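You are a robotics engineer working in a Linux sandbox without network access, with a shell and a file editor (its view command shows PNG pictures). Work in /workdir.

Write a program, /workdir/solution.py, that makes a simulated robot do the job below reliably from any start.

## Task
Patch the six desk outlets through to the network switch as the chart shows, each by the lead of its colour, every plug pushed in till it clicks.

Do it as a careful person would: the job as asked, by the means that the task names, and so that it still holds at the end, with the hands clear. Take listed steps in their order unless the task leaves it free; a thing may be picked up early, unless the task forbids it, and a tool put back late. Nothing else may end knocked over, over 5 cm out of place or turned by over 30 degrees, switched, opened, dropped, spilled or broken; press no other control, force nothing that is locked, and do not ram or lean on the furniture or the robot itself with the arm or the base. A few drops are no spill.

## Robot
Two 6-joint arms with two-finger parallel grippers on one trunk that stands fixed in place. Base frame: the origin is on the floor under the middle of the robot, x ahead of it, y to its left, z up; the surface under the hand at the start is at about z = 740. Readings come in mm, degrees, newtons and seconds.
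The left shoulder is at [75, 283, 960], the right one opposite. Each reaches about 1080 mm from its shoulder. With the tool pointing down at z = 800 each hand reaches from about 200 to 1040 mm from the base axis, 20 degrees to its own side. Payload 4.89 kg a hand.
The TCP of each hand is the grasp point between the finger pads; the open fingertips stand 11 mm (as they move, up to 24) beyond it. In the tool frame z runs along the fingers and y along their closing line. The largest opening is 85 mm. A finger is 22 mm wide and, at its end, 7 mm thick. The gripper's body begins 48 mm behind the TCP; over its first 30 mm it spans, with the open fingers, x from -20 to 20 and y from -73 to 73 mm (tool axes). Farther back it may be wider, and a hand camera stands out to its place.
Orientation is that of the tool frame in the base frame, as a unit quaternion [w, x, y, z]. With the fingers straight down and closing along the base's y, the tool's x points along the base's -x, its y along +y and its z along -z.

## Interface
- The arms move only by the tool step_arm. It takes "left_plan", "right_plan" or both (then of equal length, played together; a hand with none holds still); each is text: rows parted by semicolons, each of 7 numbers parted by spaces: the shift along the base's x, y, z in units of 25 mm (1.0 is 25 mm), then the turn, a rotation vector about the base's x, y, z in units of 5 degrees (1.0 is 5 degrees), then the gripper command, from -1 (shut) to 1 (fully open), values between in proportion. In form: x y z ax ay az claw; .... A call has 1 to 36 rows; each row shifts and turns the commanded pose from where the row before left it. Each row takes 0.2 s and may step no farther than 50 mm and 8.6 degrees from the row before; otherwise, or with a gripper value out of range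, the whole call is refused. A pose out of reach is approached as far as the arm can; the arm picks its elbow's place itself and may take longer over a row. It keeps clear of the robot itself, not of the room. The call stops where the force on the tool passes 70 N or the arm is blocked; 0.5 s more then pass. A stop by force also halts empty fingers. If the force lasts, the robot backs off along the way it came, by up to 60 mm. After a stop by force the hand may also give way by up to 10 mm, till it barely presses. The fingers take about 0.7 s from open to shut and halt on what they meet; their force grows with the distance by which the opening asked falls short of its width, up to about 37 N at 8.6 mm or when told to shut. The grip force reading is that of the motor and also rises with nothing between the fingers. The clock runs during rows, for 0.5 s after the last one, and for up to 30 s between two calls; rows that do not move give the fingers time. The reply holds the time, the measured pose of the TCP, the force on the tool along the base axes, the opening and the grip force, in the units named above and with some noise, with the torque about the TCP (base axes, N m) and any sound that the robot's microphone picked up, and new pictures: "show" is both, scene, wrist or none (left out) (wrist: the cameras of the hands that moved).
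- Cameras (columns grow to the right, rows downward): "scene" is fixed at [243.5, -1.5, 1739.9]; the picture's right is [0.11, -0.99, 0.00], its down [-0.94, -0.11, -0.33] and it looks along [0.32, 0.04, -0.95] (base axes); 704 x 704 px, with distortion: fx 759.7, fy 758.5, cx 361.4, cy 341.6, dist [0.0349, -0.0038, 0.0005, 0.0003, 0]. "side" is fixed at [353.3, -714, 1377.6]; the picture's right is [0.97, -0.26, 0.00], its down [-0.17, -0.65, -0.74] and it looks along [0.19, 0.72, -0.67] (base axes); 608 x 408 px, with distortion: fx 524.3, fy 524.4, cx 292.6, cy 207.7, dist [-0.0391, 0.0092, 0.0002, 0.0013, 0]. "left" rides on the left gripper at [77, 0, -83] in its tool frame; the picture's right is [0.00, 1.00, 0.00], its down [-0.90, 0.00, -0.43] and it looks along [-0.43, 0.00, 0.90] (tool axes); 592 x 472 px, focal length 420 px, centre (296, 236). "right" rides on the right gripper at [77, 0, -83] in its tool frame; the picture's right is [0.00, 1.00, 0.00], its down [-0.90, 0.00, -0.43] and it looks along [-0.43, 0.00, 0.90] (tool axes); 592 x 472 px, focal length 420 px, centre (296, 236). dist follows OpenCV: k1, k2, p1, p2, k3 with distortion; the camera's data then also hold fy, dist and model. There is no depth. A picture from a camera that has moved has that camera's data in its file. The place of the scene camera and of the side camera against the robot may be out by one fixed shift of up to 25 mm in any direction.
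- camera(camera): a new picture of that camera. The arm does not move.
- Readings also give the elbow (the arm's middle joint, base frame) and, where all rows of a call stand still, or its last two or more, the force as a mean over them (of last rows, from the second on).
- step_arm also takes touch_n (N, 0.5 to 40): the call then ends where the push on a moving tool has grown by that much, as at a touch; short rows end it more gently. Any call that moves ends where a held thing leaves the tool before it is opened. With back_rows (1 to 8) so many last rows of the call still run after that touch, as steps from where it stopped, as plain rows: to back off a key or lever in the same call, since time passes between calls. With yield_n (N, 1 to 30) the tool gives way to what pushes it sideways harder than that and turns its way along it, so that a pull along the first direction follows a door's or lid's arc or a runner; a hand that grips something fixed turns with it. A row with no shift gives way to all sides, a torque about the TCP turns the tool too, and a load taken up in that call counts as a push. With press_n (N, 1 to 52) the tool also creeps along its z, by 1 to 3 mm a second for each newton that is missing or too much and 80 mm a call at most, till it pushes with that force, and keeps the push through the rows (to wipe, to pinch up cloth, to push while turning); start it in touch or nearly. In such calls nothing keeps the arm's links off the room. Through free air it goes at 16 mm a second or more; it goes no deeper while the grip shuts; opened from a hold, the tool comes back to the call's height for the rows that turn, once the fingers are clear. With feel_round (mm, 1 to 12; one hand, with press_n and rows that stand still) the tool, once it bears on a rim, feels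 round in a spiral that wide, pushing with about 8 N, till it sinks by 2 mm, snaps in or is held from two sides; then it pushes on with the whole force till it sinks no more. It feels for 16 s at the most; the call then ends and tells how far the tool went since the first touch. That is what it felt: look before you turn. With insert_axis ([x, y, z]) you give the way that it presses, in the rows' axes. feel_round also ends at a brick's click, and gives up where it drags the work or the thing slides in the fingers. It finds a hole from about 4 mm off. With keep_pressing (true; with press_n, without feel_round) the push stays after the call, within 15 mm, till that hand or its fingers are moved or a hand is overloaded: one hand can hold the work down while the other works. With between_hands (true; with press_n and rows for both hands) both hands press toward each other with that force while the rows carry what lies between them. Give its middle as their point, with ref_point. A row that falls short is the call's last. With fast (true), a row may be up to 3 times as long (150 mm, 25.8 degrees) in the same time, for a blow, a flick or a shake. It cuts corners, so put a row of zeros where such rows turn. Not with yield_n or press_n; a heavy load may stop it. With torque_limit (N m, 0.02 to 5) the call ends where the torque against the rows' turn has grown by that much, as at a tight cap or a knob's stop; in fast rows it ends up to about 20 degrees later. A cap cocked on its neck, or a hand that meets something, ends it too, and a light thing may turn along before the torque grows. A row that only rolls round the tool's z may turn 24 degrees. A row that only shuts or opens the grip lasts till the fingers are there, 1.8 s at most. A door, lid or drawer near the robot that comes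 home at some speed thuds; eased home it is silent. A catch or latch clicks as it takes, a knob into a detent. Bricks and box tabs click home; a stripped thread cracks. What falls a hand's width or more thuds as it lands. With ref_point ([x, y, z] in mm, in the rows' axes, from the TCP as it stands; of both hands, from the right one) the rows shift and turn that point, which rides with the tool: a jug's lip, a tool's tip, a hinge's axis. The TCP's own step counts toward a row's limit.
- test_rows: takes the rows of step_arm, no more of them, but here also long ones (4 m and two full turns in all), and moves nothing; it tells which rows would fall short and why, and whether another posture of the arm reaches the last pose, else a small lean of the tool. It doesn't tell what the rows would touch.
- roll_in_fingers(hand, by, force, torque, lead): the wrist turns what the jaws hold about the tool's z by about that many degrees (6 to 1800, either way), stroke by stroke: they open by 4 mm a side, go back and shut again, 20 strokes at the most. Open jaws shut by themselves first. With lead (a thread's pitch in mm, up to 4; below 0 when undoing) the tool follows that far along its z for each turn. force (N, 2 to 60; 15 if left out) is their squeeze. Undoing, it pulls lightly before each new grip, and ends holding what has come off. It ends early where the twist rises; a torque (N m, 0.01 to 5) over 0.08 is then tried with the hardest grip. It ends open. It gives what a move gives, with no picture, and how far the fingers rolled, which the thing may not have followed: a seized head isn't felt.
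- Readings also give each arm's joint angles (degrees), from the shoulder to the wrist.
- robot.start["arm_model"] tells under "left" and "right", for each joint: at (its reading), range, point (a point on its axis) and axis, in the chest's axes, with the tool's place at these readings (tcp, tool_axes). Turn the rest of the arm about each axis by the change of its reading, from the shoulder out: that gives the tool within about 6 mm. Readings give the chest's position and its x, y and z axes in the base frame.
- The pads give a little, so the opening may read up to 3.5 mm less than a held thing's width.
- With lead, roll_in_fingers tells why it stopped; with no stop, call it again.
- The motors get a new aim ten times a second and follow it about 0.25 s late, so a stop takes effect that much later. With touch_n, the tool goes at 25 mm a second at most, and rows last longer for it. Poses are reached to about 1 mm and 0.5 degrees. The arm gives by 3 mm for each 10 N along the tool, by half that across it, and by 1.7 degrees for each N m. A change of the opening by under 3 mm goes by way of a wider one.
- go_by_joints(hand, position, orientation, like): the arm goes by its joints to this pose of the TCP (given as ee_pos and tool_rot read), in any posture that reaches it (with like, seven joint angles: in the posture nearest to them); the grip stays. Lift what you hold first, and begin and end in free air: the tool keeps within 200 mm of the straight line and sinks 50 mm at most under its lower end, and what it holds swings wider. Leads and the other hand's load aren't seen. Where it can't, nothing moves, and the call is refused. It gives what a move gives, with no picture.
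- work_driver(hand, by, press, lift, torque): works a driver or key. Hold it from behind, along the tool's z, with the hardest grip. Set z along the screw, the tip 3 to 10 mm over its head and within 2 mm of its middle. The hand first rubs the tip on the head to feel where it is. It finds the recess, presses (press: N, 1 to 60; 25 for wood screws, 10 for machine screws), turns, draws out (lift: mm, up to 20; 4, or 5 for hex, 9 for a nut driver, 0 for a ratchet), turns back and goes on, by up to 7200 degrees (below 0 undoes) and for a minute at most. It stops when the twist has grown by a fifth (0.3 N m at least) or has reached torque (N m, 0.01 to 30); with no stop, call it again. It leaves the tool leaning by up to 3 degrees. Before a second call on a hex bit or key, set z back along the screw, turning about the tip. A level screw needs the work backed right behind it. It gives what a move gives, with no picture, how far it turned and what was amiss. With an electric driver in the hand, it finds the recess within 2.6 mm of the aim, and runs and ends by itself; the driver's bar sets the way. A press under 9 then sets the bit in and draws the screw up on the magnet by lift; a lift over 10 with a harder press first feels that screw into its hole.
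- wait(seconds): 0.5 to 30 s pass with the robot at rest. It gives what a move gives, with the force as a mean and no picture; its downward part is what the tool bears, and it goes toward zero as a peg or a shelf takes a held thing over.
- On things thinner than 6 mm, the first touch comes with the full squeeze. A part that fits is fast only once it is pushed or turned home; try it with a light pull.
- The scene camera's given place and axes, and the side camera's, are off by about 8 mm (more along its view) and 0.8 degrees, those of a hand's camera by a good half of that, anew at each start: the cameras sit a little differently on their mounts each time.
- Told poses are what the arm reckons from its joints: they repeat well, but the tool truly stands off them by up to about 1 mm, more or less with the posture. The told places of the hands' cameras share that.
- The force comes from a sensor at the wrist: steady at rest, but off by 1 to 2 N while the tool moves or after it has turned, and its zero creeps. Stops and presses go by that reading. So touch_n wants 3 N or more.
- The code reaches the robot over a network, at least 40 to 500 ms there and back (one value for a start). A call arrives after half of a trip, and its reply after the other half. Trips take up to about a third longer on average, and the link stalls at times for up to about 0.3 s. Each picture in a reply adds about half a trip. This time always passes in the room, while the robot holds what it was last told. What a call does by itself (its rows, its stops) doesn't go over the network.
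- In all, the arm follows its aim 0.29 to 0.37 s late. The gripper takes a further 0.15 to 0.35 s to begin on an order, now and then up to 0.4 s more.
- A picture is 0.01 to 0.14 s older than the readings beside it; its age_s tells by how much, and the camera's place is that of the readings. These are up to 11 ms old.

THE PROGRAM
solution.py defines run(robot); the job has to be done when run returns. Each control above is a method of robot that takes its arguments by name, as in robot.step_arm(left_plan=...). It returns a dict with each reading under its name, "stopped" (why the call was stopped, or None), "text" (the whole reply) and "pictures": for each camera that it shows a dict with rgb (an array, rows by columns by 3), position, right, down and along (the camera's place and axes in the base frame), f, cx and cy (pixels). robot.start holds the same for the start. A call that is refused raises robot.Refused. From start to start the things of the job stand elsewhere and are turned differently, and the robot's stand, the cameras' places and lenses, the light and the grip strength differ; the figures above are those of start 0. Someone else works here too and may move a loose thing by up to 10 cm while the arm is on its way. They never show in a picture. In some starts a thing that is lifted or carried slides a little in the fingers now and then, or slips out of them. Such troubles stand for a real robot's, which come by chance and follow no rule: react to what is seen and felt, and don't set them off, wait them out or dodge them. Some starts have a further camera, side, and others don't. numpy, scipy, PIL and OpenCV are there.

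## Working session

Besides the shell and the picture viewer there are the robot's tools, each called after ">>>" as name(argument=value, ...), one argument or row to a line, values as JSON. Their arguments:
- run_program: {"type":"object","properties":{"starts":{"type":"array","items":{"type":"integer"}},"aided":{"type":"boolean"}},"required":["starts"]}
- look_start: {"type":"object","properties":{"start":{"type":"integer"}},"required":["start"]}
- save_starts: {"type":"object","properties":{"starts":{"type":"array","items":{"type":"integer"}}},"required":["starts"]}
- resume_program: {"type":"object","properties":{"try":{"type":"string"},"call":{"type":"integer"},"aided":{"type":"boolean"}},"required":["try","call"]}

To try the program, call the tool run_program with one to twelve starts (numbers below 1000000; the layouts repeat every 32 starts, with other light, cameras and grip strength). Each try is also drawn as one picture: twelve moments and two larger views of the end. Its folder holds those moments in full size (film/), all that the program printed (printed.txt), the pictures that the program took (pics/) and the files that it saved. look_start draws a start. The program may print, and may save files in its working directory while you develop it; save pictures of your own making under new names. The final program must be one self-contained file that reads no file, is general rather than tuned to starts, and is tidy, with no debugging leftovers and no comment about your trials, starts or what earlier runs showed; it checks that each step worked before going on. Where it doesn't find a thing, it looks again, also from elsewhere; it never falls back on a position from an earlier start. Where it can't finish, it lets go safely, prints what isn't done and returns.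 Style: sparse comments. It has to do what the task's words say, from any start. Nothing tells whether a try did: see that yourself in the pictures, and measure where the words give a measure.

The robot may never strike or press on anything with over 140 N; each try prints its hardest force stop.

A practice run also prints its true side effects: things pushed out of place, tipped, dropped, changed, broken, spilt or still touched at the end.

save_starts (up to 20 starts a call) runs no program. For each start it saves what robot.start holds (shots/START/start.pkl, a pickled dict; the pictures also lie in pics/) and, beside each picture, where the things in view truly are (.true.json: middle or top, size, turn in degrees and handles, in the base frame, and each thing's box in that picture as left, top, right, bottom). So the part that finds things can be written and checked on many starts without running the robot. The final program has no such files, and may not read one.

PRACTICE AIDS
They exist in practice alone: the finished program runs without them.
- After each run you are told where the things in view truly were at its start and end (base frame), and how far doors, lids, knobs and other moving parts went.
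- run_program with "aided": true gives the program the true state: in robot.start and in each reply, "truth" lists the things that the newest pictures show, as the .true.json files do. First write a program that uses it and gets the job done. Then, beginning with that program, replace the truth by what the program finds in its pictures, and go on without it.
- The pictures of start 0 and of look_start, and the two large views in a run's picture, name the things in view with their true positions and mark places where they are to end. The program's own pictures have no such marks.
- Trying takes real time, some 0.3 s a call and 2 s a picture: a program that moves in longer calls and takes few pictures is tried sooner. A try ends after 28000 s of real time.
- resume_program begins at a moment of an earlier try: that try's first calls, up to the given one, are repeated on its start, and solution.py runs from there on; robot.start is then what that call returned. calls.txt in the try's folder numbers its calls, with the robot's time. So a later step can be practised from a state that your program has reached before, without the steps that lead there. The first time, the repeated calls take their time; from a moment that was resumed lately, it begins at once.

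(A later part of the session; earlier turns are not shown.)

```bash
cd /workdir && sed -n 1,520p src/j_job.py
```

```text
# Distance, yaw and forward lean of the looks at each fixture.
SIGHTS = {"left": [(280, 0, 0), (210, 0, 22), (190, 55, 30), (180, 0, 40), (230, -55, 30)],
          "right": [(230, 0, 0), (260, 0, 12), (220, 70, 12), (200, 0, 30), (220, -70, 12)]}
PARK = {h: tool_pose([480, 540 * SIDE[h], 1090]) for h in HANDS}
CARRY = TABLE + 200
LEAD_LENGTH = 540.0
PASSING = 45
LOOP_REACH, MAT_REACH = 250.0, 320.0
MISREADINGS = (ValueError, IndexError, np.linalg.LinAlgError, cv2.error)
PECKS = [(0, 0)] + [radius * heading(angle)[1::-1] for radius, count in ((1.8, 6), (3.6, 10))
                    for angle in sorted(np.arange(count) * 360 / count, key=lambda a: -abs(heading(a)[0]))]


def other(hand):
    return HANDS[hand == "left"]


class Job:
    def __init__(self, robot):
        self.arms = Arms(robot)
        self.cameras = {h: Camera() for h in HANDS}
        self.switch, self.outlets = new_switch(), new_outlets()
        self.fixtures = {"left": self.switch, "right": self.outlets}
        self.jacks, self.loose = {}, {}
        self.offset = {"left": np.array([0, 0, 1.0]), "right": np.array([0, 0, 1.6])}
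        self.held, self.desk, self.on_top = {}, None, None
        self.history, self.blocked = {c: [] for c in COLOURS}, []

    @property
    def middle(self):
        return (self.switch.pose.p + self.outlets.pose.p) / 2

    def jack(self, colour, hand):
        return self.fixtures[hand].jack(self.jacks[colour][hand])

    def look(self, ways, gaps=None):
        if not self.arms.move(ways, gaps, rest=2, look=True):
            self.arms.move({h: self.arms.aim[h] for h in ways}, rest=2, look=True)
        trace_pictures(self.arms.reply["pictures"])
        return {h: View(self.arms.reply["pictures"][h], self.cameras[h]) for h in ways}

    def find_fixtures(self):
        """Finds and measures the switch and the outlets; returns each hand's view of their numbers."""
        for x, y in ((700, -30), (760, -130), (640, 70), (780, 70), (620, -130), (700, -30)):
            self.look({h: tool_pose([x, y + 160 * SIDE[h], 1090]) for h in HANDS})
            pictures = self.arms.reply["pictures"]
            for hand, camera in self.cameras.items():
                camera.mount = Pose()
                camera.balance([pictures[hand]])
            views = [View(pictures[h], self.cameras[h]) for h in HANDS]
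            if find_switch(self.switch, views) and find_outlets(self.outlets, views[1:]):
                looks = [self.look(self.sights(k)) for k in range(5)]
                if all(gauge(self.fixtures[h], self.cameras[h], [look[h] for look in looks]) for h in HANDS):
                    return looks[0]
        return None

    def sights(self, index, shift=0.0):
        ways = {}
        for hand, fixture in self.fixtures.items():
            distance, yaw, lean = SIGHTS[hand][index]
            ways[hand] = viewpoint(fixture.pose.p, distance + shift, yaw, [0, -lean, 0])
        return ways

    def read_chart(self, numbers):
        x, y, _ = self.middle
        for back, aside, lean in ((165, 0, 58), (195, 30, 62), (150, -30, 54), (230, 0, 66)):
            numbers = numbers or self.look(self.sights(0, aside))
            view = self.look({"left": tool_pose([x - 165, y + 330, 1060]),
                              "right": tool_pose([x - back, y + aside, 1060], 0, [0, -lean, 0])})["right"]
            rows = chart_rows(view, [x + 130, y, TABLE + 196], self.switch.yaw)
            if len(rows) == len(COLOURS):
                ports = match_numbers([row[1] for row in rows.values()],
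                                      *jack_numbers(self.switch, numbers["left"], [26, 0, 26], (12, 13), True))
                outlets = match_numbers([row[0] for row in rows.values()],
                                        *jack_numbers(self.outlets, numbers["right"], [-15.5, 0, -9], (18, 8), False))
                if ports is not None and outlets is not None:
                    self.jacks = {c: {"left": p, "right": o} for c, p, o in zip(rows, ports, outlets)}
                    self.loose = {c: set(HANDS) for c in rows}
                    return True
            numbers = None
        return False

    def survey(self, shift):
        x, y, _ = self.middle
        views = []
        for depth in np.linspace(x - 105, 360, 2 + (x > 790)):
            views += self.look({h: tool_pose([depth + shift / 2, y + 205 * SIDE[h] + shift, 1100]) for h in HANDS},
                               dict.fromkeys(HANDS, 85.0)).values()
        sheet = Sheet(level([0, y, TABLE + 4]), (-520, 520), (-x - 150, -240), 1.0)
        self.desk = Desk(views, sheet, self.switch, self.outlets)
        leads = {c: self.desk.lead(c) for c, ends in self.loose.items() if ends}
        trace_desk(self, views, leads)
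        return {c: lead for c, lead in leads.items() if lead}

    def nearer_hand(self, point):
        return "left" if point[1] > self.middle[1] else "right"

    def examine(self, colour, plugs):
        """Takes a close look at plugs, each with the hand under whose name it is given."""
        looks = []
        for tip, lean in ((-30, -4), (-8, 24)):
            ways = {h: viewpoint(p.p, 255, 90, [tip, lean * np.sign(500 - p.p[0]), 0]) for h, p in plugs.items()}
            looks.append(self.look({**PARK, **ways} if len(plugs) < 2 and not looks else ways))
        handles = {}
        for hand, near in plugs.items():
            views, sheet = [look[hand] for look in looks], Sheet(level(near.p), (-90, 90), (-90, 90), 0.7)
            desks = [Desk([view], sheet, self.switch, self.outlets) for view in views]
            rough = find_plug(views, desks, colour, near)
            if rough:
                pose, quarters, misfit = fit_plug(views, colour, rough)
                if misfit < 35:
                    handles[hand] = Handle(colour, pose, quarters, desks)
        return handles

    def plug_handles(self, lead):
        """The lead's loose plugs, by the hand that is to plug each in."""
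        plugs = {h: p for h, p in lead.plugs.items() if p and self.switch.distance(p.p) > 35}
        loose = self.loose[lead.colour]
        if len(loose) == 1:
            hand = next(iter(loose))
            jack = self.jack(lead.colour, other(hand)).p
            far = max(HANDS, key=lambda h: np.linalg.norm(lead.line[0 if h == "left" else -1] - jack))
            plugs = {hand: plugs[far]} if far in plugs else {}
        if len(plugs) == 2 and plugs["left"].p[1] - plugs["right"].p[1] > 300:
            return self.examine(lead.colour, plugs)
        found = {h: self.examine(lead.colour, {self.nearer_hand(p.p): p}) for h, p in plugs.items()}
        return {h: next(iter(handle.values())) for h, handle in found.items() if handle}

    def under_loops(self, point):
        """Whether a point lies where the leads that are plugged in already hang."""
        spans = [self.jack(c, h).p[1] for c, ends in self.loose.items() for h in HANDS if h not in ends]
        return bool(spans) and point[0] > self.middle[0] - LOOP_REACH and min(spans) - 20 < point[1] < max(spans) + 30

    def off_mat(self, point):
        """Whether a point lies beside the work place, where other things stand."""
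        return abs(point[1] - self.middle[1]) > MAT_REACH

    def hindrance(self, point):
        """How much is against taking a lead at a point."""
        blocks = sum(np.linalg.norm(point[:2] - place[:2]) < 25 + 2 * height for place, height in self.blocked)
        return 100 * self.under_loops(point) + 4 * max(abs(point[1] - self.middle[1]) - MAT_REACH, 0) + 250 * blocks

    def patch_grasps(self, colour, handles):
        """Grasps from which all the lead's loose plugs can go straight into their jacks, or None."""
        grasps = {}
        for hand in self.loose[colour]:
            handle = handles.get(hand)
            if not handle or handle.quarters or handle.level.R[2, 2] < 0.95:
                return None
            tool = handle.pose @ PATCH_GRIP[hand]
            gap = handle.opening_for(tool, self.fixtures.values())
            trace_if(gap != 27.7 or self.under_loops(handle.pose.p), "  patch grasp", hand, gap, self.under_loops(handle.pose.p))
            if not gap or not -30 < lean_and_yaw(tool.R)[1] < 150 or SIDE[hand] * (tool.p - self.middle)[1] < -100:
                return None
            grasps[hand] = Grasp(handle, tool, gap)
        if len(grasps) == 2:
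            left, right = (handles[h].pose.p for h in HANDS)
            if left[1] - right[1] < 300 or self.under_loops(left) or self.under_loops(right):
                return None
        return grasps

    def moving_grasps(self, lead, handles):
        """The grasps by which the lead can be laid out anew, the best first."""
        options = [(handle, raised, 40 * raised + 30 * (end == "right"))
                   for end, handle in handles.items() for raised in (0, max(TABLE + 10.6 - handle.pose.p[2], 1))]
        quarters = {end: handle.quarters for end, handle in handles.items()}
        for end in HANDS if len(self.loose[lead.colour]) == 2 else ():
            line = lead.line if end == "left" else lead.line[::-1]
            roll = quarters.get(end, -quarters.get(other(end), 0) % 4)
            for k in range(25, len(line) // 2, 8):
                pose = frame([*line[k, :2], TABLE + 5.4], line[k - 5] - line[k + 5]) @ Pose([11, 0, 0], turn(90 * roll * X))
                options.append((Handle(lead.colour, pose, roll, [self.desk], 2.0 * k), 0, 300 + 2 * k))
        for handle, raised, _ in sorted(options, key=lambda option: option[2] + self.hindrance(option[0].pose.p)):
            upturned = handle.quarters == 2 and not handle.back and len(self.loose[lead.colour]) == 2
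            for slant, ahead in [(PASSING, True)] * upturned + [(0, True), (0, False)]:
                tool = handle.level @ grip(slant, ahead, 0.0 if handle.back else 3.0 + raised * bool(slant), raised)
                gap = handle.opening_for(tool, self.fixtures.values())
                if gap and abs(lean_and_yaw(tool.R)[1]) < 125:
                    yield Grasp(handle, tool, gap, slant)
                    break

    def take(self, grasps):
        """Shuts the hands on their handles; returns whether each holds what it should."""
        arms = self.arms
        ways = {h: [g.above(CARRY - g.tool.p[2]), g.above(110 if self.off_mat(g.tool.p) else 22)] for h, g in grasps.items()}
        if arms.move({**PARK, **ways}, {h: g.gap for h, g in grasps.items()}, rest=2):
            for hand, grasp in grasps.items():
                if not arms.move({hand: [grasp.above(4), grasp.tool]}, step=4, touch_n=6):
                    arms.move({hand: arms.aim[hand].moved(0.7 * Z)})
                    height = arms.pose(hand).p[2] - grasp.tool.p[2]
                    self.blocked += [(grasp.tool.p, height)] * int(height > 9)
        trace("  at", *[(arms.pose(h).p - g.tool.p).round(1) for h, g in grasps.items()])
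        if all(np.linalg.norm(arms.pose(h).p - g.tool.p) < 2.8 for h, g in grasps.items()):
            arms.move({}, dict.fromkeys(grasps, SHUT), rest=4)
            trace("  shut", [(arms.opening(h), arms.reply[h + "_finger_force"]) for h in grasps])
            if all(-3.5 < arms.opening(h) - g.handle.width < 1.5 for h, g in grasps.items()):
                self.held = {h: g.hold(arms.pose(h)) for h, g in grasps.items()}
                return True
        self.let_go({h: g.gap for h, g in grasps.items()})
        return False

    def check_holds(self, colour, hands, slack):
        """Looks at the plugs in the fingers; allows for a slide of more than the slack, and refuses a large one."""
        for hand, view in self.look({h: self.arms.aim[h] for h in hands}).items():
            trace_hold(self, hand, colour)
            slide, misfit = slide_in_hand(view, colour, self.plug_pose(hand))
            moved = np.linalg.norm(slide([8, 0, 0]) - [8, 0, 0])
            if misfit > 140 or moved > 7 or slide.p[0] < -3:
                return False
            if moved > slack:
                self.held[hand] = slide.inv() @ self.held[hand]
        return True

    def let_go(self, gaps):
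        if gaps:
            self.arms.move({}, gaps, rest=3)
            self.held = {h: hold for h, hold in self.held.items() if h not in gaps}
            self.withdraw(gaps)

    def withdraw(self, hands):
        clear = {h: self.arms.aim[h] @ Pose([0, 0, -45]) for h in hands}
        self.arms.move({h: [pose, pose.moved(max(CARRY - pose.p[2], 0) * Z)] for h, pose in clear.items()}, step=25)

    def carry(self, ways, step, rest=1):
        """Moves held plugs through poses of their own; returns whether they are all still held at the end."""
        arrived = self.arms.move({h: [pose @ self.held[h] for pose in way] for h, way in ways.items()}, None, step, rest)
        for hand in [h for h in self.held if self.arms.opening(h) < 2]:
            trace("  lost", hand)
            del self.held[hand]
        return arrived and all(h in self.held for h in ways)

    def plug_pose(self, hand):
        return self.arms.pose(hand) @ self.held[hand].inv()

    def free_strip(self, colour):
        """Where to put the lead's plugs down, in the open on the robot's side of the desk."""
        x, y, _ = self.middle
        loose = self.loose[colour]
        if len(loose) == 2:
            layouts = [{h: [depth, y + aside + 265 * SIDE[h]] for h in HANDS}
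                       for depth in np.arange(x - LOOP_REACH - 20, 315, -15) for aside in (0, -25, 25)]
        else:
            hand = next(iter(loose))
            jack = self.jack(colour, other(hand)).p
            layouts = [{hand: jack[:2] + reach * heading(180 - SIDE[hand] * angle)[:2]}
                       for angle in (45, 55, 35, 25) for reach in (410, 380, 350)]

        def room(layout):
            spots = [[p[0] + u, p[1] + v, TABLE] for p in layout.values() for u in (-25, 0, 25) for v in (-40, 0, 40)]
            return min(self.desk.room(np.array(spots), colour).min(), 30)

        return {h: frame([*p, TABLE + 7], SIDE[h] * Y) for h, p in max(layouts, key=room).items()}

    def lay_out(self, grasp):
        """Draws the lead off the desk by one end, and lays it down straight on the free strip, latch up if it can."""
        hand, handle = self.nearer_hand(grasp.tool.p), grasp.handle
        trace("  relay", hand, handle.pose.p.round(), "back", handle.back, "q", handle.quarters, "z %.1f" % grasp.tool.p[2], grasp.gap, grasp.slant)
        if not self.take({hand: grasp}):
            return False
        loose, targets = self.loose[handle.colour], self.free_strip(handle.colour)
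        end = other(hand) if len(loose) == 2 else next(iter(loose))
        roll = 90 * handle.quarters if handle.back else (0, 40, 180, -40)[handle.quarters]
        along, drop = SIDE[end] * Y, LEAD_LENGTH - handle.back + 25
        here = self.plug_pose(hand)
        way = [here.moved(45 * Z)]
        if len(loose) == 2:
            way.append(here.moved([targets[hand].p[0] - here.p[0], 0, 70]))
        if grasp.slant and self.carry({hand: way}, step=35, rest=0):
            way = []
            if self.hand_over(hand):
                hand, roll = end, 0
                way = [Pose(targets[end].p + 130 * X + (drop - 45) * Z - drop * along, self.plug_pose(hand).R),
                       targets[end].moved(30 * X + 0.6 * drop * (Z - along))]
        if hand in self.held:
            last = targets[end] @ Pose([-handle.back, 0, 0], turn(roll * X))
            last = last.moved(max(TABLE + 2 - (last @ self.held[hand])(hand_outline(30))[:, 2].min(), 0) * Z)
            if len(loose) < 2:
                way.append(Pose([*(here.p + last.p)[:2] / 2, TABLE + 150], here.R))
            elif hand != end:
                way.append(last.moved(drop * Z - (drop + 35) * along))
            self.carry({hand: way + [last.moved(50 * Z - 25 * along)]}, step=35, rest=2)
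            self.set_down({hand: last})
        return True

    def hand_over(self, giver):
        """Passes a plug that lay latch down to the other hand; each holds one corner of the boot."""
        arms, taker = self.arms, other(giver)
        plug = frame([520, 0, TABLE + LEAD_LENGTH - 40], turn(30 * Y) @ X, SIDE[taker] * Y)
        hold = grip(PASSING, True, 17.0)
        if not self.carry({giver: [plug.moved(40 * Z), plug]}, step=35, rest=3):
            return False
        tool = self.plug_pose(giver) @ hold
        if arms.move({taker: [tool @ Pose([0, 0, -130]), tool @ Pose([0, 0, -40])]}, {taker: 30.0}, rest=2) and arms.move({taker: tool}, step=8):
            trace_pass(self)
            arms.move({}, {taker: SHUT}, rest=4)
            trace("  passed", arms.opening(taker), arms.force(taker), (tool.inv() @ arms.pose(taker)).p)
            if 11 < arms.opening(taker) < 15:
                self.held[taker] = hold
                del self.held[giver]
        free = other(next(iter(self.held)))
        arms.move({}, {free: 30.0}, rest=3)
        arms.move({free: [arms.aim[free] @ Pose([0, 0, -130]), PARK[free]]})
        return free == giver

    def set_down(self, targets):
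        """Lowers held plugs to the desk and lets go: at their targets, or else under where they are."""
        targets = {h: target for h, target in targets.items() if h in self.held}
        if targets and not self.carry({h: [target.moved(8 * Z)] for h, target in targets.items()}, step=20):
            places = {h: self.plug_pose(h) for h in self.held}
            targets = {h: Pose([*place.p[:2], targets[h].p[2]], place.R) for h, place in places.items()}
        for hand in list(self.held):
            self.arms.move({hand: targets[hand] @ self.held[hand]}, step=5, rest=0, touch_n=6)
        self.let_go({h: 30.0 for h in list(self.held)})

    def put_down(self, colour):
        """Gives up on the plugs in hand and puts them back on the desk."""
        self.let_go({h: 21.0 for h in HANDS if h not in self.held and self.arms.gap[h] == SHUT})
        if self.held:
            targets = self.free_strip(colour)
            if len(self.held) == 1:
                self.arms.move({h: PARK[h] for h in HANDS if h not in self.held})
            places = {h: self.plug_pose(h) for h in self.held}
            self.carry({h: [p.moved(max(TABLE + 140 - p.p[2], 0) * Z), targets[h].moved(140 * Z)] for h, p in places.items()}, step=25)
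            self.set_down(targets)

    def bring_to_jacks(self, colour):
        ways, both = {}, len(self.held) == 2
        covered = any(len(ends) < 2 for c, ends in self.loose.items() if c != colour)
        places = {h: self.plug_pose(h) for h in self.held}
        centre = np.mean([place.p for place in places.values()], 0)
        for hand, here in places.items():
            way = [here.moved(40 * Z + 0.05 * (centre - here.p))]
            if both and covered:
                depth = min(self.middle[0] - LOOP_REACH - 70, centre[0])
                way.append(Pose([depth, way[0].p[1], TABLE + 50], here.R))
            way.append(Pose([*(way[-1].p + 0.1 * (centre - way[-1].p))[:2], TABLE + 170], here.R))
            jack = self.jack(colour, hand) @ Pose(self.offset[hand])
            over = jack @ Pose([-30, 0, 0])
            ways[hand] = way + [Pose([*over.p[:2], TABLE + 170], over.R), over]
        return self.carry(ways, step=30)

    def relax(self, hand):
        self.arms.move({hand: Pose(self.arms.pose(hand).p, self.arms.aim[hand].R)}, rest=0)

    def feed(self, hand, aim, first, deepest):
        """Feeds the plug into a jack in small steps; tells whether it clicked, met the rim, slid in the fingers or jammed."""
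        arms = self.arms
        snaps, rest, touch = arms.sounds["snap"], arms.force(hand), None
        trace("  push", hand)
        for fed in np.arange(first, deepest + 11, 2.5):
            if not self.carry({hand: [aim @ Pose([fed, 0, 0])]}, step=4, rest=0):
                break
            depth, load = aim.inv()(self.plug_pose(hand).p)[0], (rest - arms.force(hand)) @ aim.R[:, 0]
            trace_more("%.1f:%.0f" % (depth, load))
            if arms.sounds["snap"] > snaps:
                self.carry({hand: [aim @ Pose([fed + np.clip((17 - load) / 2.5, 0, 3), 0, 0])]}, step=4, rest=0)
                return "click"
            touch = depth if touch is None and load > 3 else touch
            if load > (11 if depth < -6.2 else 19) and depth < min(touch + 1.2, deepest - 6):
                return "rim"
            if trace_force(hand, load, depth, first): return "slid"
            if load > 30 or depth > deepest:
                return "slid" if 8 < load < 25 else "jam"
        return "jam"

    def push(self, hand, aim):
        """Pushes a plug in; where the fingers slide on it, they take the cable and push it on by its back."""
        if not self.carry({hand: [aim @ Pose([-13, 0, 0])]}, step=12, rest=2):
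            return "jam"
        outcome = self.feed(hand, aim, -6, 1)
        trace_more(outcome)
        if outcome == "slid":
            self.relax(hand)
            self.arms.move({}, {hand: 17.5}, rest=3)
            self.held[hand] = Pose([-14, 0, 0]) @ self.held[hand]
            self.carry({hand: [aim @ Pose([-5, 0, 0])]}, step=8, rest=2)
            trace_look(self, hand)
            self.arms.move({}, {hand: SHUT}, rest=3)
            trace_look(self, hand)
            outcome = "pushed home" if self.feed(hand, aim, -2.5, 10) == "click" else "stuck"
            trace_more(outcome, self.arms.opening(hand))
            trace_look(self, hand)
        if outcome in ("rim", "jam", "stuck") and hand in self.held:
            self.carry({hand: [aim @ Pose([-13, 0, 0])]}, step=8, rest=0)
        return outcome

    def seat(self, colour, hand):
        """Tries the plug at the jack's measured place and then round it; returns whether it clicked in."""
        jack, jams = self.jack(colour, hand), 0
        for peck in PECKS:
            outcome = self.push(hand, jack @ Pose(self.offset[hand] + [0, *peck]))
            if outcome == "click" and hand in self.held:
                found = jack.inv()(self.plug_pose(hand).p)
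                self.offset[hand][1:] += np.clip(found - self.offset[hand], -1.5, 1.5)[1:] / 2
                trace("  seated", colour, hand, found.round(1), (jack.R.T @ self.arms.force(hand)).round())
            if outcome in ("click", "pushed home"):
                self.loose[colour].remove(hand)
                self.relax(hand)
                self.let_go({hand: 21.0})
                return True
            jams += outcome == "jam"
            if hand not in self.held or outcome == "stuck" or jams > 2:
                break
            if outcome == "jam" and not self.check_holds(colour, [hand], 1.5):
                break
        return False

    def patch(self, colour, grasps):
        if not self.take(grasps):
            return False
        if self.bring_to_jacks(colour) and self.check_holds(colour, grasps, 3):
            all(self.seat(colour, hand) for hand in HANDS if hand in grasps)
        self.put_down(colour)
        return True

    def check_jacks(self):
        """Looks at the jacks that should hold plugs, and counts a plug as loose again where its jack is empty."""
        self.arms.sounds["pop"] = 0
        looks = [self.look(self.sights(k, 120), dict.fromkeys(HANDS, 85.0)) for k in (1, 2, 4)]
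        for colour, ends in self.loose.items():
            for hand in set(HANDS) - ends:
                jack = self.jack(colour, hand)
                boot = jack([[(x, y, 0) for y in (-4, 4)] for x in (-4, -10)])
                seen = [tint(hsv_of(look[hand].sample(boot), 0.1), colour).mean() for look in looks]
                trace("  jack", colour, hand, np.round(seen, 2))
                if max(seen) < 0.6 and any(spot_jack(look[hand], jack, (2, 2)) is not None for look in looks):
                    ends.add(hand)

    def advance(self, lead, leads, aside):
        """Plugs a lead in if it lies ready, and otherwise lays it out; tells which, or that the grasp missed."""
        colour, past = lead.colour, self.history[lead.colour]
        buried = len(self.loose[colour]) == 2 and colour != self.on_top and any(
            lead.crossings_under(top) for top in leads.values() if top is not lead and len(self.loose[top.colour]) == 2)
        trace("t=%.0f" % self.arms.reply["clock"], colour, sorted(self.loose[colour]), "buried" * buried, "aside" * aside, " ".join("%s%d" % (c[0], l.length) for c, l in leads.items() if not 530 < l.length < 555))
        misses = len(list(itertools.takewhile("missed".__eq__, reversed(past))))
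        handles = self.plug_handles(lead)
        grasps = not (aside or buried or misses > 1) and self.patch_grasps(colour, handles)
        if grasps:
            return "patched" if self.patch(colour, grasps) else "missed"
        options = list(itertools.islice(self.moving_grasps(lead, handles), 1 + misses // 2))
        if options and self.lay_out(options[-1]):
            self.on_top = colour
            return "laid"
        return "missed"

    def next_lead(self, waiting, leads):
        """Goes from the left outlet to the right, since each lead arches over the outlets to the left of its own.

        A loose lead that lies on the outlets comes first, to be laid aside."""
        due = min(waiting, key=lambda c: (len(self.history[c]) // 9, self.jacks[c]["right"]))
        draped = [c for c, lead in leads.items() if len(self.loose[c]) == 2 and len(self.history[c]) < 4
                  and (self.outlets.distance(lead.line) < -2).sum() > 8]
        return (draped[0], True) if draped and due not in draped else (due, False)

    def work(self):
        for step in range(70):
            if self.arms.sounds["pop"] or not any(self.loose.values()):
                self.check_jacks()
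            waiting = [c for c, ends in self.loose.items() if ends and len(self.history[c]) < 18]
            if not waiting:
                break
            trace_limit(self, step)
            colour, outcome = waiting[0], "missed"
            try:
                leads = self.survey(20 * (step % 3 - 1))
                colour, aside = self.next_lead(waiting, leads)
                if colour in leads:
                    outcome = self.advance(leads[colour], leads, aside)
            except MISREADINGS as error:
                print("A look at the leads was of no use:", error)
                trace_error()
                self.put_down(colour)
            self.history[colour].append(outcome)

    def finish(self):
        """Puts down whatever is still held, takes the hands clear and tells what is not done."""
        self.set_down({h: Pose([*self.plug_pose(h).p[:2], TABLE + 7], self.plug_pose(h).R) for h in self.held})
        self.arms.move(PARK)
        for colour, ends in self.loose.items():
            for hand in sorted(ends):
                print("Not done: the %s lead is not plugged into %s." % (colour, "the switch" if hand == "left" else "its outlet"))
        if self.loose and not any(self.loose.values()):
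            print("All six leads are patched, and every plug has clicked in.")


def run(robot):
    job = Job(robot)
    trace_begin(job)
    try:
        numbers = job.find_fixtures()
        if not numbers:
            print("Nothing is patched: the switch and the outlets were not found.")
        elif not job.read_chart(numbers):
            print("Nothing is patched: the chart could not be read.")
        else:
            job.work()
    except MISREADINGS as error:
        print("Stopped, since the pictures could not be read:", error)
        trace_error()
    job.finish()
    trace_end(job)
```

```bash
cd /workdir && cat src/c_view.py src/d_fixtures.py src/e_chart.py
```

```text
# Middle and half width of each lead colour's hue, and its least saturation.
COLOURS = {"red": (-6, 17, 0.36), "orange": (21, 9.5, 0.54), "yellow": (50, 13, 0.48),
           "green": (130, 38, 0.27), "blue": (227, 13, 0.41), "purple": (272, 26, 0.24)}
LENS = Pose([77, 0, -83], Rotation.from_euler("ZX", [90, -25.3], degrees=True).as_matrix())


class Camera:
    """What is learnt of a hand's camera: how it truly sits against its told place, and its colour cast."""

    def __init__(self):
        self.mount, self.cast = Pose(), np.ones(3, np.float32)

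    def balance(self, pictures):
        pixels = np.concatenate([cv2.blur(p["rgb"], (5, 5))[:300:3, ::3].reshape(-1, 3) for p in pictures]) + 0.5
        grey = pixels[(np.ptp(pixels, axis=1) < 0.35 * pixels.max(1))]
        mat = grey[grey.sum(1) <= np.percentile(grey.sum(1), 50)].mean(0)
        self.cast = (mat / mat.mean()).astype(np.float32)


class View:
    def __init__(self, picture, camera):
        self.camera = camera
        self.f = np.array([picture["f"], picture.get("fy", picture["f"])], float)
        self.centre = np.array([picture["cx"], picture["cy"]], float) - 0.5
        self.rgb = np.ascontiguousarray(picture["rgb"]).astype(np.float32) / camera.cast
        axes = np.stack([picture["right"], picture["down"], picture["along"]], 1)
        self.told = Pose(picture["position"], Rotation.from_matrix(axes).as_matrix())

    @property
    def pose(self):
        return self.told @ self.camera.mount

    def project(self, points, pose=None):
        local = (pose or self.pose).inv()(points)
        return local[..., :2] / np.maximum(local[..., 2:], 1.0) * self.f + self.centre

    def ray(self, pixel):
        return self.pose.R @ unit([*(np.asarray(pixel) - self.centre) / self.f, 1.0])

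    def sample(self, points, image=None):
        pixels = self.project(points).astype(np.float32)
        return cv2.remap(self.rgb if image is None else image, pixels, None, cv2.INTER_LINEAR)

    def shows(self, points):
        """Which points are in the picture and not behind the open fingers."""
        pixels = self.project(points)
        across, down = np.moveaxis((pixels - self.centre) / self.f, -1, 0)
        inside = ((pixels > 1) & (pixels < np.array(self.rgb.shape[1::-1]) - 2)).all(-1)
        return inside & ((down < 0.15) | (np.abs(across) < 0.27))


class Sheet:
    """A pixel grid on the x-y plane of a pose: columns run along x, rows along y."""

    def __init__(self, plane, xs, ys, grain):
        self.plane, self.grain, self.corner = plane, grain, np.array([xs[0], ys[0]], float)
        u, v = (np.arange(low, high + grain / 2, grain)[:, None] for low, high in (xs, ys))
        self.points = (plane.p + u * plane.R[:, 0]) + (v * plane.R[:, 1])[:, None]

    def point(self, pixels):
        flat = np.asarray(pixels, float) * self.grain + self.corner
        return self.plane(np.concatenate([flat, 0 * flat[..., :1]], -1))

    def pixel(self, points):
        return (self.plane.inv()(points)[..., :2] - self.corner) / self.grain

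    def map(self, function):
        """A function of the sheet's points, worked out band by band to spare memory."""
        return np.concatenate([function(band) for band in np.array_split(self.points, 10)])

    def draw(self, views, hides=None):
        """The sheet as the nearest camera sees each of its points; black where none does."""
        def colours(points):
            image, nearest = np.zeros(points.shape, np.float32), np.full(points.shape[:2], np.inf)
            for view in views:
                away = np.where(view.shows(points), np.linalg.norm(points - view.pose.p, axis=-1), np.inf)
                if hides:
                    away[hides(view.pose.p, points)] = np.inf
                image[away < nearest] = view.sample(points)[away < nearest]
                nearest = np.minimum(nearest, away)
            return image

        return self.map(colours)


def level(origin, yaw=0.0):
    """A level plane as one reads it from the robot's side: x to the right, y toward the reader."""
    return frame(origin, heading(yaw - 90), -Z)


def viewpoint(target, distance, yaw=0.0, lean=(0, 0, 0)):
    """The tool pose that has the target in the middle of the hand camera's picture."""
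    tool = tool_pose([0, 0, 0], yaw, lean)
    return tool.moved(target - (tool @ LENS)([0, 0, distance]))


def ramp(values, low, high):
    return np.clip((values - low) / (high - low), 0, 1)


def disc(diameter):
    return cv2.getStructuringElement(cv2.MORPH_ELLIPSE, (int(diameter) | 1,) * 2)


def hsv_of(rgb, blur=0.7):
    return cv2.cvtColor(cv2.GaussianBlur(rgb, (0, 0), blur), cv2.COLOR_RGB2HSV)


def tint(hsv, colour):
    """How surely each pixel has a lead's colour, from 0 to 1."""
    hue, spread, least = COLOURS[colour]
    return (ramp(np.abs(wrap(hsv[..., 0] - hue)), spread + 2, spread - 2) * ramp(hsv[..., 1], least - 0.1, least + 0.1)
            * ramp(hsv[..., 1] * hsv[..., 2], 6, 14)).astype(np.float32)


def blobs(mask):
    """The boxes (left, top, width, height) and areas of a mask's connected parts, and its labels."""
    _, labels, stats, _ = cv2.connectedComponentsWithStats(mask.astype(np.uint8))
    return stats[1:, :4], stats[1:, 4], labels


TABLE = 740.0


class Fixture:
    """A box with a row of jacks. Its frame is in the middle of the jacks' faces, x away from the robot, z up."""

    def __init__(self, count, pitch, height, facing, boxes):
        self.count, self.pitch, self.height, self.facing = count, pitch, height, facing
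        self.boxes = np.array(boxes, float)
        self.pose = None

    def place(self, origin, yaw):
        self.pose = frame(origin, heading(yaw))

    @property
    def yaw(self):
        return bearing(self.pose.R[:, 0])

    def jack(self, index, pose=None):
        return (pose or self.pose) @ Pose([0, ((self.count - 1) / 2 - index) * self.pitch, 0], self.facing)

    def distance(self, points):
        local = self.pose.inv()(points)[..., None, :]
        beyond = np.maximum(self.boxes[:, 0] - local, local - self.boxes[:, 1])
        return (np.linalg.norm(np.maximum(beyond, 0), axis=-1) + np.minimum(beyond.max(-1), 0)).min(-1)

    def hides(self, eye, points):
        """Which points lie behind the fixture's body."""
        eye, points = self.pose.inv()(eye), self.pose.inv()(points)
        low, high = ((side - eye) / (points - eye + 1e-9) for side in self.boxes[-1])
        return np.minimum(low, high).max(-1) < np.minimum(np.maximum(low, high).min(-1), 1)


def new_switch():
    return Fixture(8, 26.0, TABLE + 46, np.eye(3), [[(0, -100, -8), (10, 100, 9)], [(9, -113, -46), (78, 113, 28)]])


def new_outlets():
    return Fixture(6, 35.2, TABLE + 40, frame([0, 0, 0], -Z, -X).R,
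                   [[(-8, -99, -10), (7, 99, 0)], [(-28, -111, -40), (43, 111, -9)]])


def find_switch(switch, views):
    """Looks for the row of white port numbers on the switch's blue top."""
    sheet = Sheet(level([0, 0, switch.height + 25]), (-450, 300), (-1000, -550), 1.0)
    shares = np.linspace(0, 1, switch.count)[:, None]
    for view in views:
        image = sheet.draw([view])
        hsv, red = hsv_of(image), cv2.GaussianBlur(image[..., 0], (0, 0), 0.7)
        blue = (np.abs(wrap(hsv[..., 0] - 211)) < 14) & (hsv[..., 1] > 0.22)
        top = cv2.morphologyEx(blue.astype(np.uint8), cv2.MORPH_CLOSE, disc(21)) > 0
        ground, peak = cv2.morphologyEx(red, cv2.MORPH_OPEN, disc(11)), cv2.dilate(red * top, disc(15))
        boxes, _, _ = blobs(top & (red > 1.5 * ground) & (red > 0.4 * ground + 0.6 * peak))
        boxes = boxes[(boxes[:, 3] > 12) & (boxes[:, 3] < 25) & (boxes[:, 2] > 4) & (boxes[:, 2] < 20)]
        marks = sheet.point(boxes[:, :2] + (boxes[:, 2:] - 1) / 2)
        for first, last in itertools.permutations(marks, 2):
            if first[1] > last[1] and abs(np.linalg.norm(last - first) / switch.pitch - switch.count + 1) < 0.5:
                if (cKDTree(marks).query(first + shares * (last - first))[0] < 4).sum() >= switch.count - 1:
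                    yaw = bearing(first - last) - 90
                    switch.place((first + last) / 2 - 22 * heading(yaw) - 25 * Z, yaw)
                    return True
    return False


def find_outlets(outlets, views):
    """Looks for the white slab of the outlet strip with its dark openings."""
    sheet = Sheet(level([0, 0, outlets.height - 5]), (-200, 550), (-1000, -550), 2.0)
    hsv = hsv_of(sheet.draw(views), 0.5)
    pale = hsv[..., 2] * ramp(hsv[..., 1], 0.35, 0.2).astype(np.float32)
    v, u = np.mgrid[-60:61:2, -130:131:2]
    best = 0.55
    for yaw in range(-16, 17, 2):
        across, back = np.tensordot(turn(yaw * Z)[:2, :2], [u, v], 1)
        slab = (np.abs(across) < 110) & (back > -43) & (back < 28)
        holes = (np.abs(across % outlets.pitch - outlets.pitch / 2) < 6) & (np.abs(back) < 5)
        scores = cv2.matchTemplate(pale, (slab & ~holes).astype(np.float32), cv2.TM_CCOEFF_NORMED)
        _, score, _, corner = cv2.minMaxLoc(scores)
        if score > best:
            best = score
            outlets.place(sheet.point(np.add(corner, [65, 30])) + 5 * Z, yaw)
    return best > 0.55


def spot_jack(view, jack, reach):
    """The pixel at the middle of a jack's opening, looked for within reach of where it should be."""
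    def edges(image):
        return cv2.GaussianBlur(image, (0, 0), 1.5) - cv2.GaussianBlur(image, (0, 0), 7)

    face = jack @ frame([0, 0, 0], Y, X)
    sheet = Sheet(face, (-10 - reach[0], 10 + reach[0]), (-10 - reach[1], 10 + reach[1]), 0.2)
    if not view.shows(face([[-8, -7, 0], [8, -7, 0], [-8, 8, 0], [8, 8, 0]])).all():
        return None
    v, u = np.mgrid[-50:51, -50:51] * 0.2
    hole = np.maximum(ramp(np.abs(u), 6.1, 5.9) * ramp(np.abs(v), 4.1, 3.9),
                      ramp(np.abs(u), 2.6, 2.4) * ramp(np.abs(v - 3), 3.7, 3.5))
    model = edges(-hole.astype(np.float32))[19:-14, 12:-12]
    seen = edges(np.log(view.sample(sheet.points).mean(-1) + 20))[19:-14, 12:-12]
    scores = cv2.matchTemplate(seen, model, cv2.TM_CCOEFF_NORMED)
    _, score, _, (column, row) = cv2.minMaxLoc(scores[1:-1, 1:-1])
    if score < 0.5:
        return None
    peak = scores[row:row + 3, column:column + 3]
    fine = [np.clip((a - c) / min(2 * (a - 2 * b + c), -1e-6), -1, 1) for a, b, c in (peak[1], peak[:, 1])]
    return view.project(sheet.point(np.add([column + 51, row + 51], fine)))


def gauge(fixture, camera, views):
    """Fits the fixture's place, and how the camera sits on the hand, to the jacks seen from several sides."""
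    def split(x):
        return frame(x[:3], heading(x[3])), Pose(x[4:7], turn(x[7:]))

    def misses(x):
        pose, mount = split(x)
        lenses = {view: view.told @ mount for view in views}
        jacks = [fixture.jack(i, pose).p for i in range(fixture.count)]
        return np.array([view.project(jacks[i], lenses[view]) - pixel for view, i, pixel in marks])

    def residuals(x):
        return np.concatenate([misses(x).ravel(), [x[2] - fixture.height], x[4:7] / 5, x[7:] / 0.6])

    x = np.array([*fixture.pose.p, fixture.yaw, *camera.mount.p, *turn_of(camera.mount.R)])
    for reach in ((11, 16), (5, 7), (3, 3)):
        marks = [(v, i, spot_jack(v, fixture.jack(i), reach)) for v in views for i in range(fixture.count)]
        marks = [mark for mark in marks if mark[2] is not None]
        if len(marks) < 10:
            return False
        for loss in ("soft_l1", "cauchy"):
            x = least_squares(residuals, x, loss=loss, f_scale=1.5).x
        fixture.pose, camera.mount = split(x)
    good = np.linalg.norm(misses(x), axis=1) < 3
    trace("gauge", x.round(1), good.sum())
    ends = {i for (_, i, _), fits in zip(marks, good) if fits}
    return good.sum() >= 10 and len({v for (v, _, _), fits in zip(marks, good) if fits}) >= 3 and (
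        {0, fixture.count - 1} <= ends or len(ends) >= fixture.count - 2)


def ink_of(rgb, grain):
    """How much darker than the ground round it each grey pixel is."""
    grey = rgb.mean(-1)
    ground = cv2.morphologyEx(grey, cv2.MORPH_CLOSE, disc(9 / grain))
    chroma = np.ptp(cv2.GaussianBlur(rgb, (0, 0), 0.6 / grain), axis=-1) / (ground + 1)
    coloured = cv2.dilate(ramp(chroma, 0.25, 0.35), disc(2 / grain))
    return ((1 - grey / (ground + 1)) * (1 - coloured)).astype(np.float32)


def writing_in(ink, least_height):
    """The part of a strip that holds its tall marks, or None."""
    boxes, _, _ = blobs(ink > max(0.5 * np.percentile(ink, 99.5), 0.15))
    boxes = boxes[(boxes[:, 3] > least_height) & (boxes[:, 3] < len(ink) - 1)]
    if not len(boxes):
        return None
    (left, top), (right, bottom) = boxes[:, :2].min(0), (boxes[:, :2] + boxes[:, 2:]).max(0)
    return ink[top:bottom, left:right]


def likeness(writing, strip, height):
    """How well some writing, brought to a height in pixels, matches what is printed in a strip."""
    best, strip = 0.0, cv2.GaussianBlur(strip, (0, 0), height / 25)
    for tall, wide in itertools.product((0.95, 1.0, 1.05), (0.92, 1.0, 1.08)):
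        scale = tall * height / len(writing)
        model = np.pad(cv2.resize(writing, None, fx=scale * wide, fy=scale, interpolation=cv2.INTER_CUBIC), 4)
        if model.shape[1] <= strip.shape[1]:
            model = cv2.GaussianBlur(model, (0, 0), height / 25)
            best = max(best, cv2.matchTemplate(strip, model, cv2.TM_CCOEFF_NORMED).max())
    return best


def jack_numbers(fixture, view, offset, size, light):
    """The strips in which a fixture's jacks are numbered, and the height of the numbers in pixels."""
    strips = []
    for index in range(fixture.count):
        middle = fixture.jack(index).p + fixture.pose.R @ offset
        sheet = Sheet(level(middle, fixture.yaw), (-size[0], size[0]), (-size[1], size[1]), 0.3)
        rgb = view.sample(sheet.points)
        strips.append(ink_of(np.repeat(300 - rgb[..., :1], 3, -1) if light else rgb, 0.3))
    heights = [len(w) for w in (writing_in(strip, 25) for strip in strips) if w is not None]
    return [np.pad(strip, 8) for strip in strips], np.median(heights or [1])


def chart_rows(view, middle, yaw):
    """For each colour's bar on the chart, the writing to its left and to its right."""
    sheet = Sheet(level(middle, yaw) @ Pose(R=turn([69, 0, 0])), (-330, 330), (-170, 150), 0.6)
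    rgb = sheet.draw([view])
    hsv, ink, rows = hsv_of(rgb), ink_of(rgb, 0.6), {}
    for colour in COLOURS:
        boxes, areas, _ = blobs(cv2.morphologyEx((tint(hsv, colour) > 0.5).astype(np.uint8), cv2.MORPH_CLOSE, disc(5)))
        bars = [(area, *box) for box, area in zip(boxes, areas) if 4 < box[2] / box[3] < 12 and 170 < box[2] < 450]
        if bars:
            _, left, top, width, height = max(bars)
            band = ink[max(top - height // 4, 0):top + height + height // 4]
            sides = band[:, max(left - width * 11 // 20, 0):left], band[:, left + width:left + width * 27 // 20]
            rows[colour] = [writing_in(side, 0.6 * height) if side.size else None for side in sides]
    return {colour: row for colour, row in rows.items() if all(w is not None for w in row)}


def match_numbers(writings, strips, height):
    """Gives each writing its own jack; None unless every other way of doing so fits clearly worse."""
    scores = np.array([[likeness(w, strip, height) for strip in strips] for w in writings])
    rows, jacks = linear_sum_assignment(-scores)
    for row, jack in zip(rows, jacks):
        others = scores.copy()
        others[row, jack] = -1
        if others[linear_sum_assignment(-others)].sum() > scores[rows, jacks].sum() - 0.02:
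            return None
    return jacks if np.median(scores[rows, jacks]) > 0.7 else None
```

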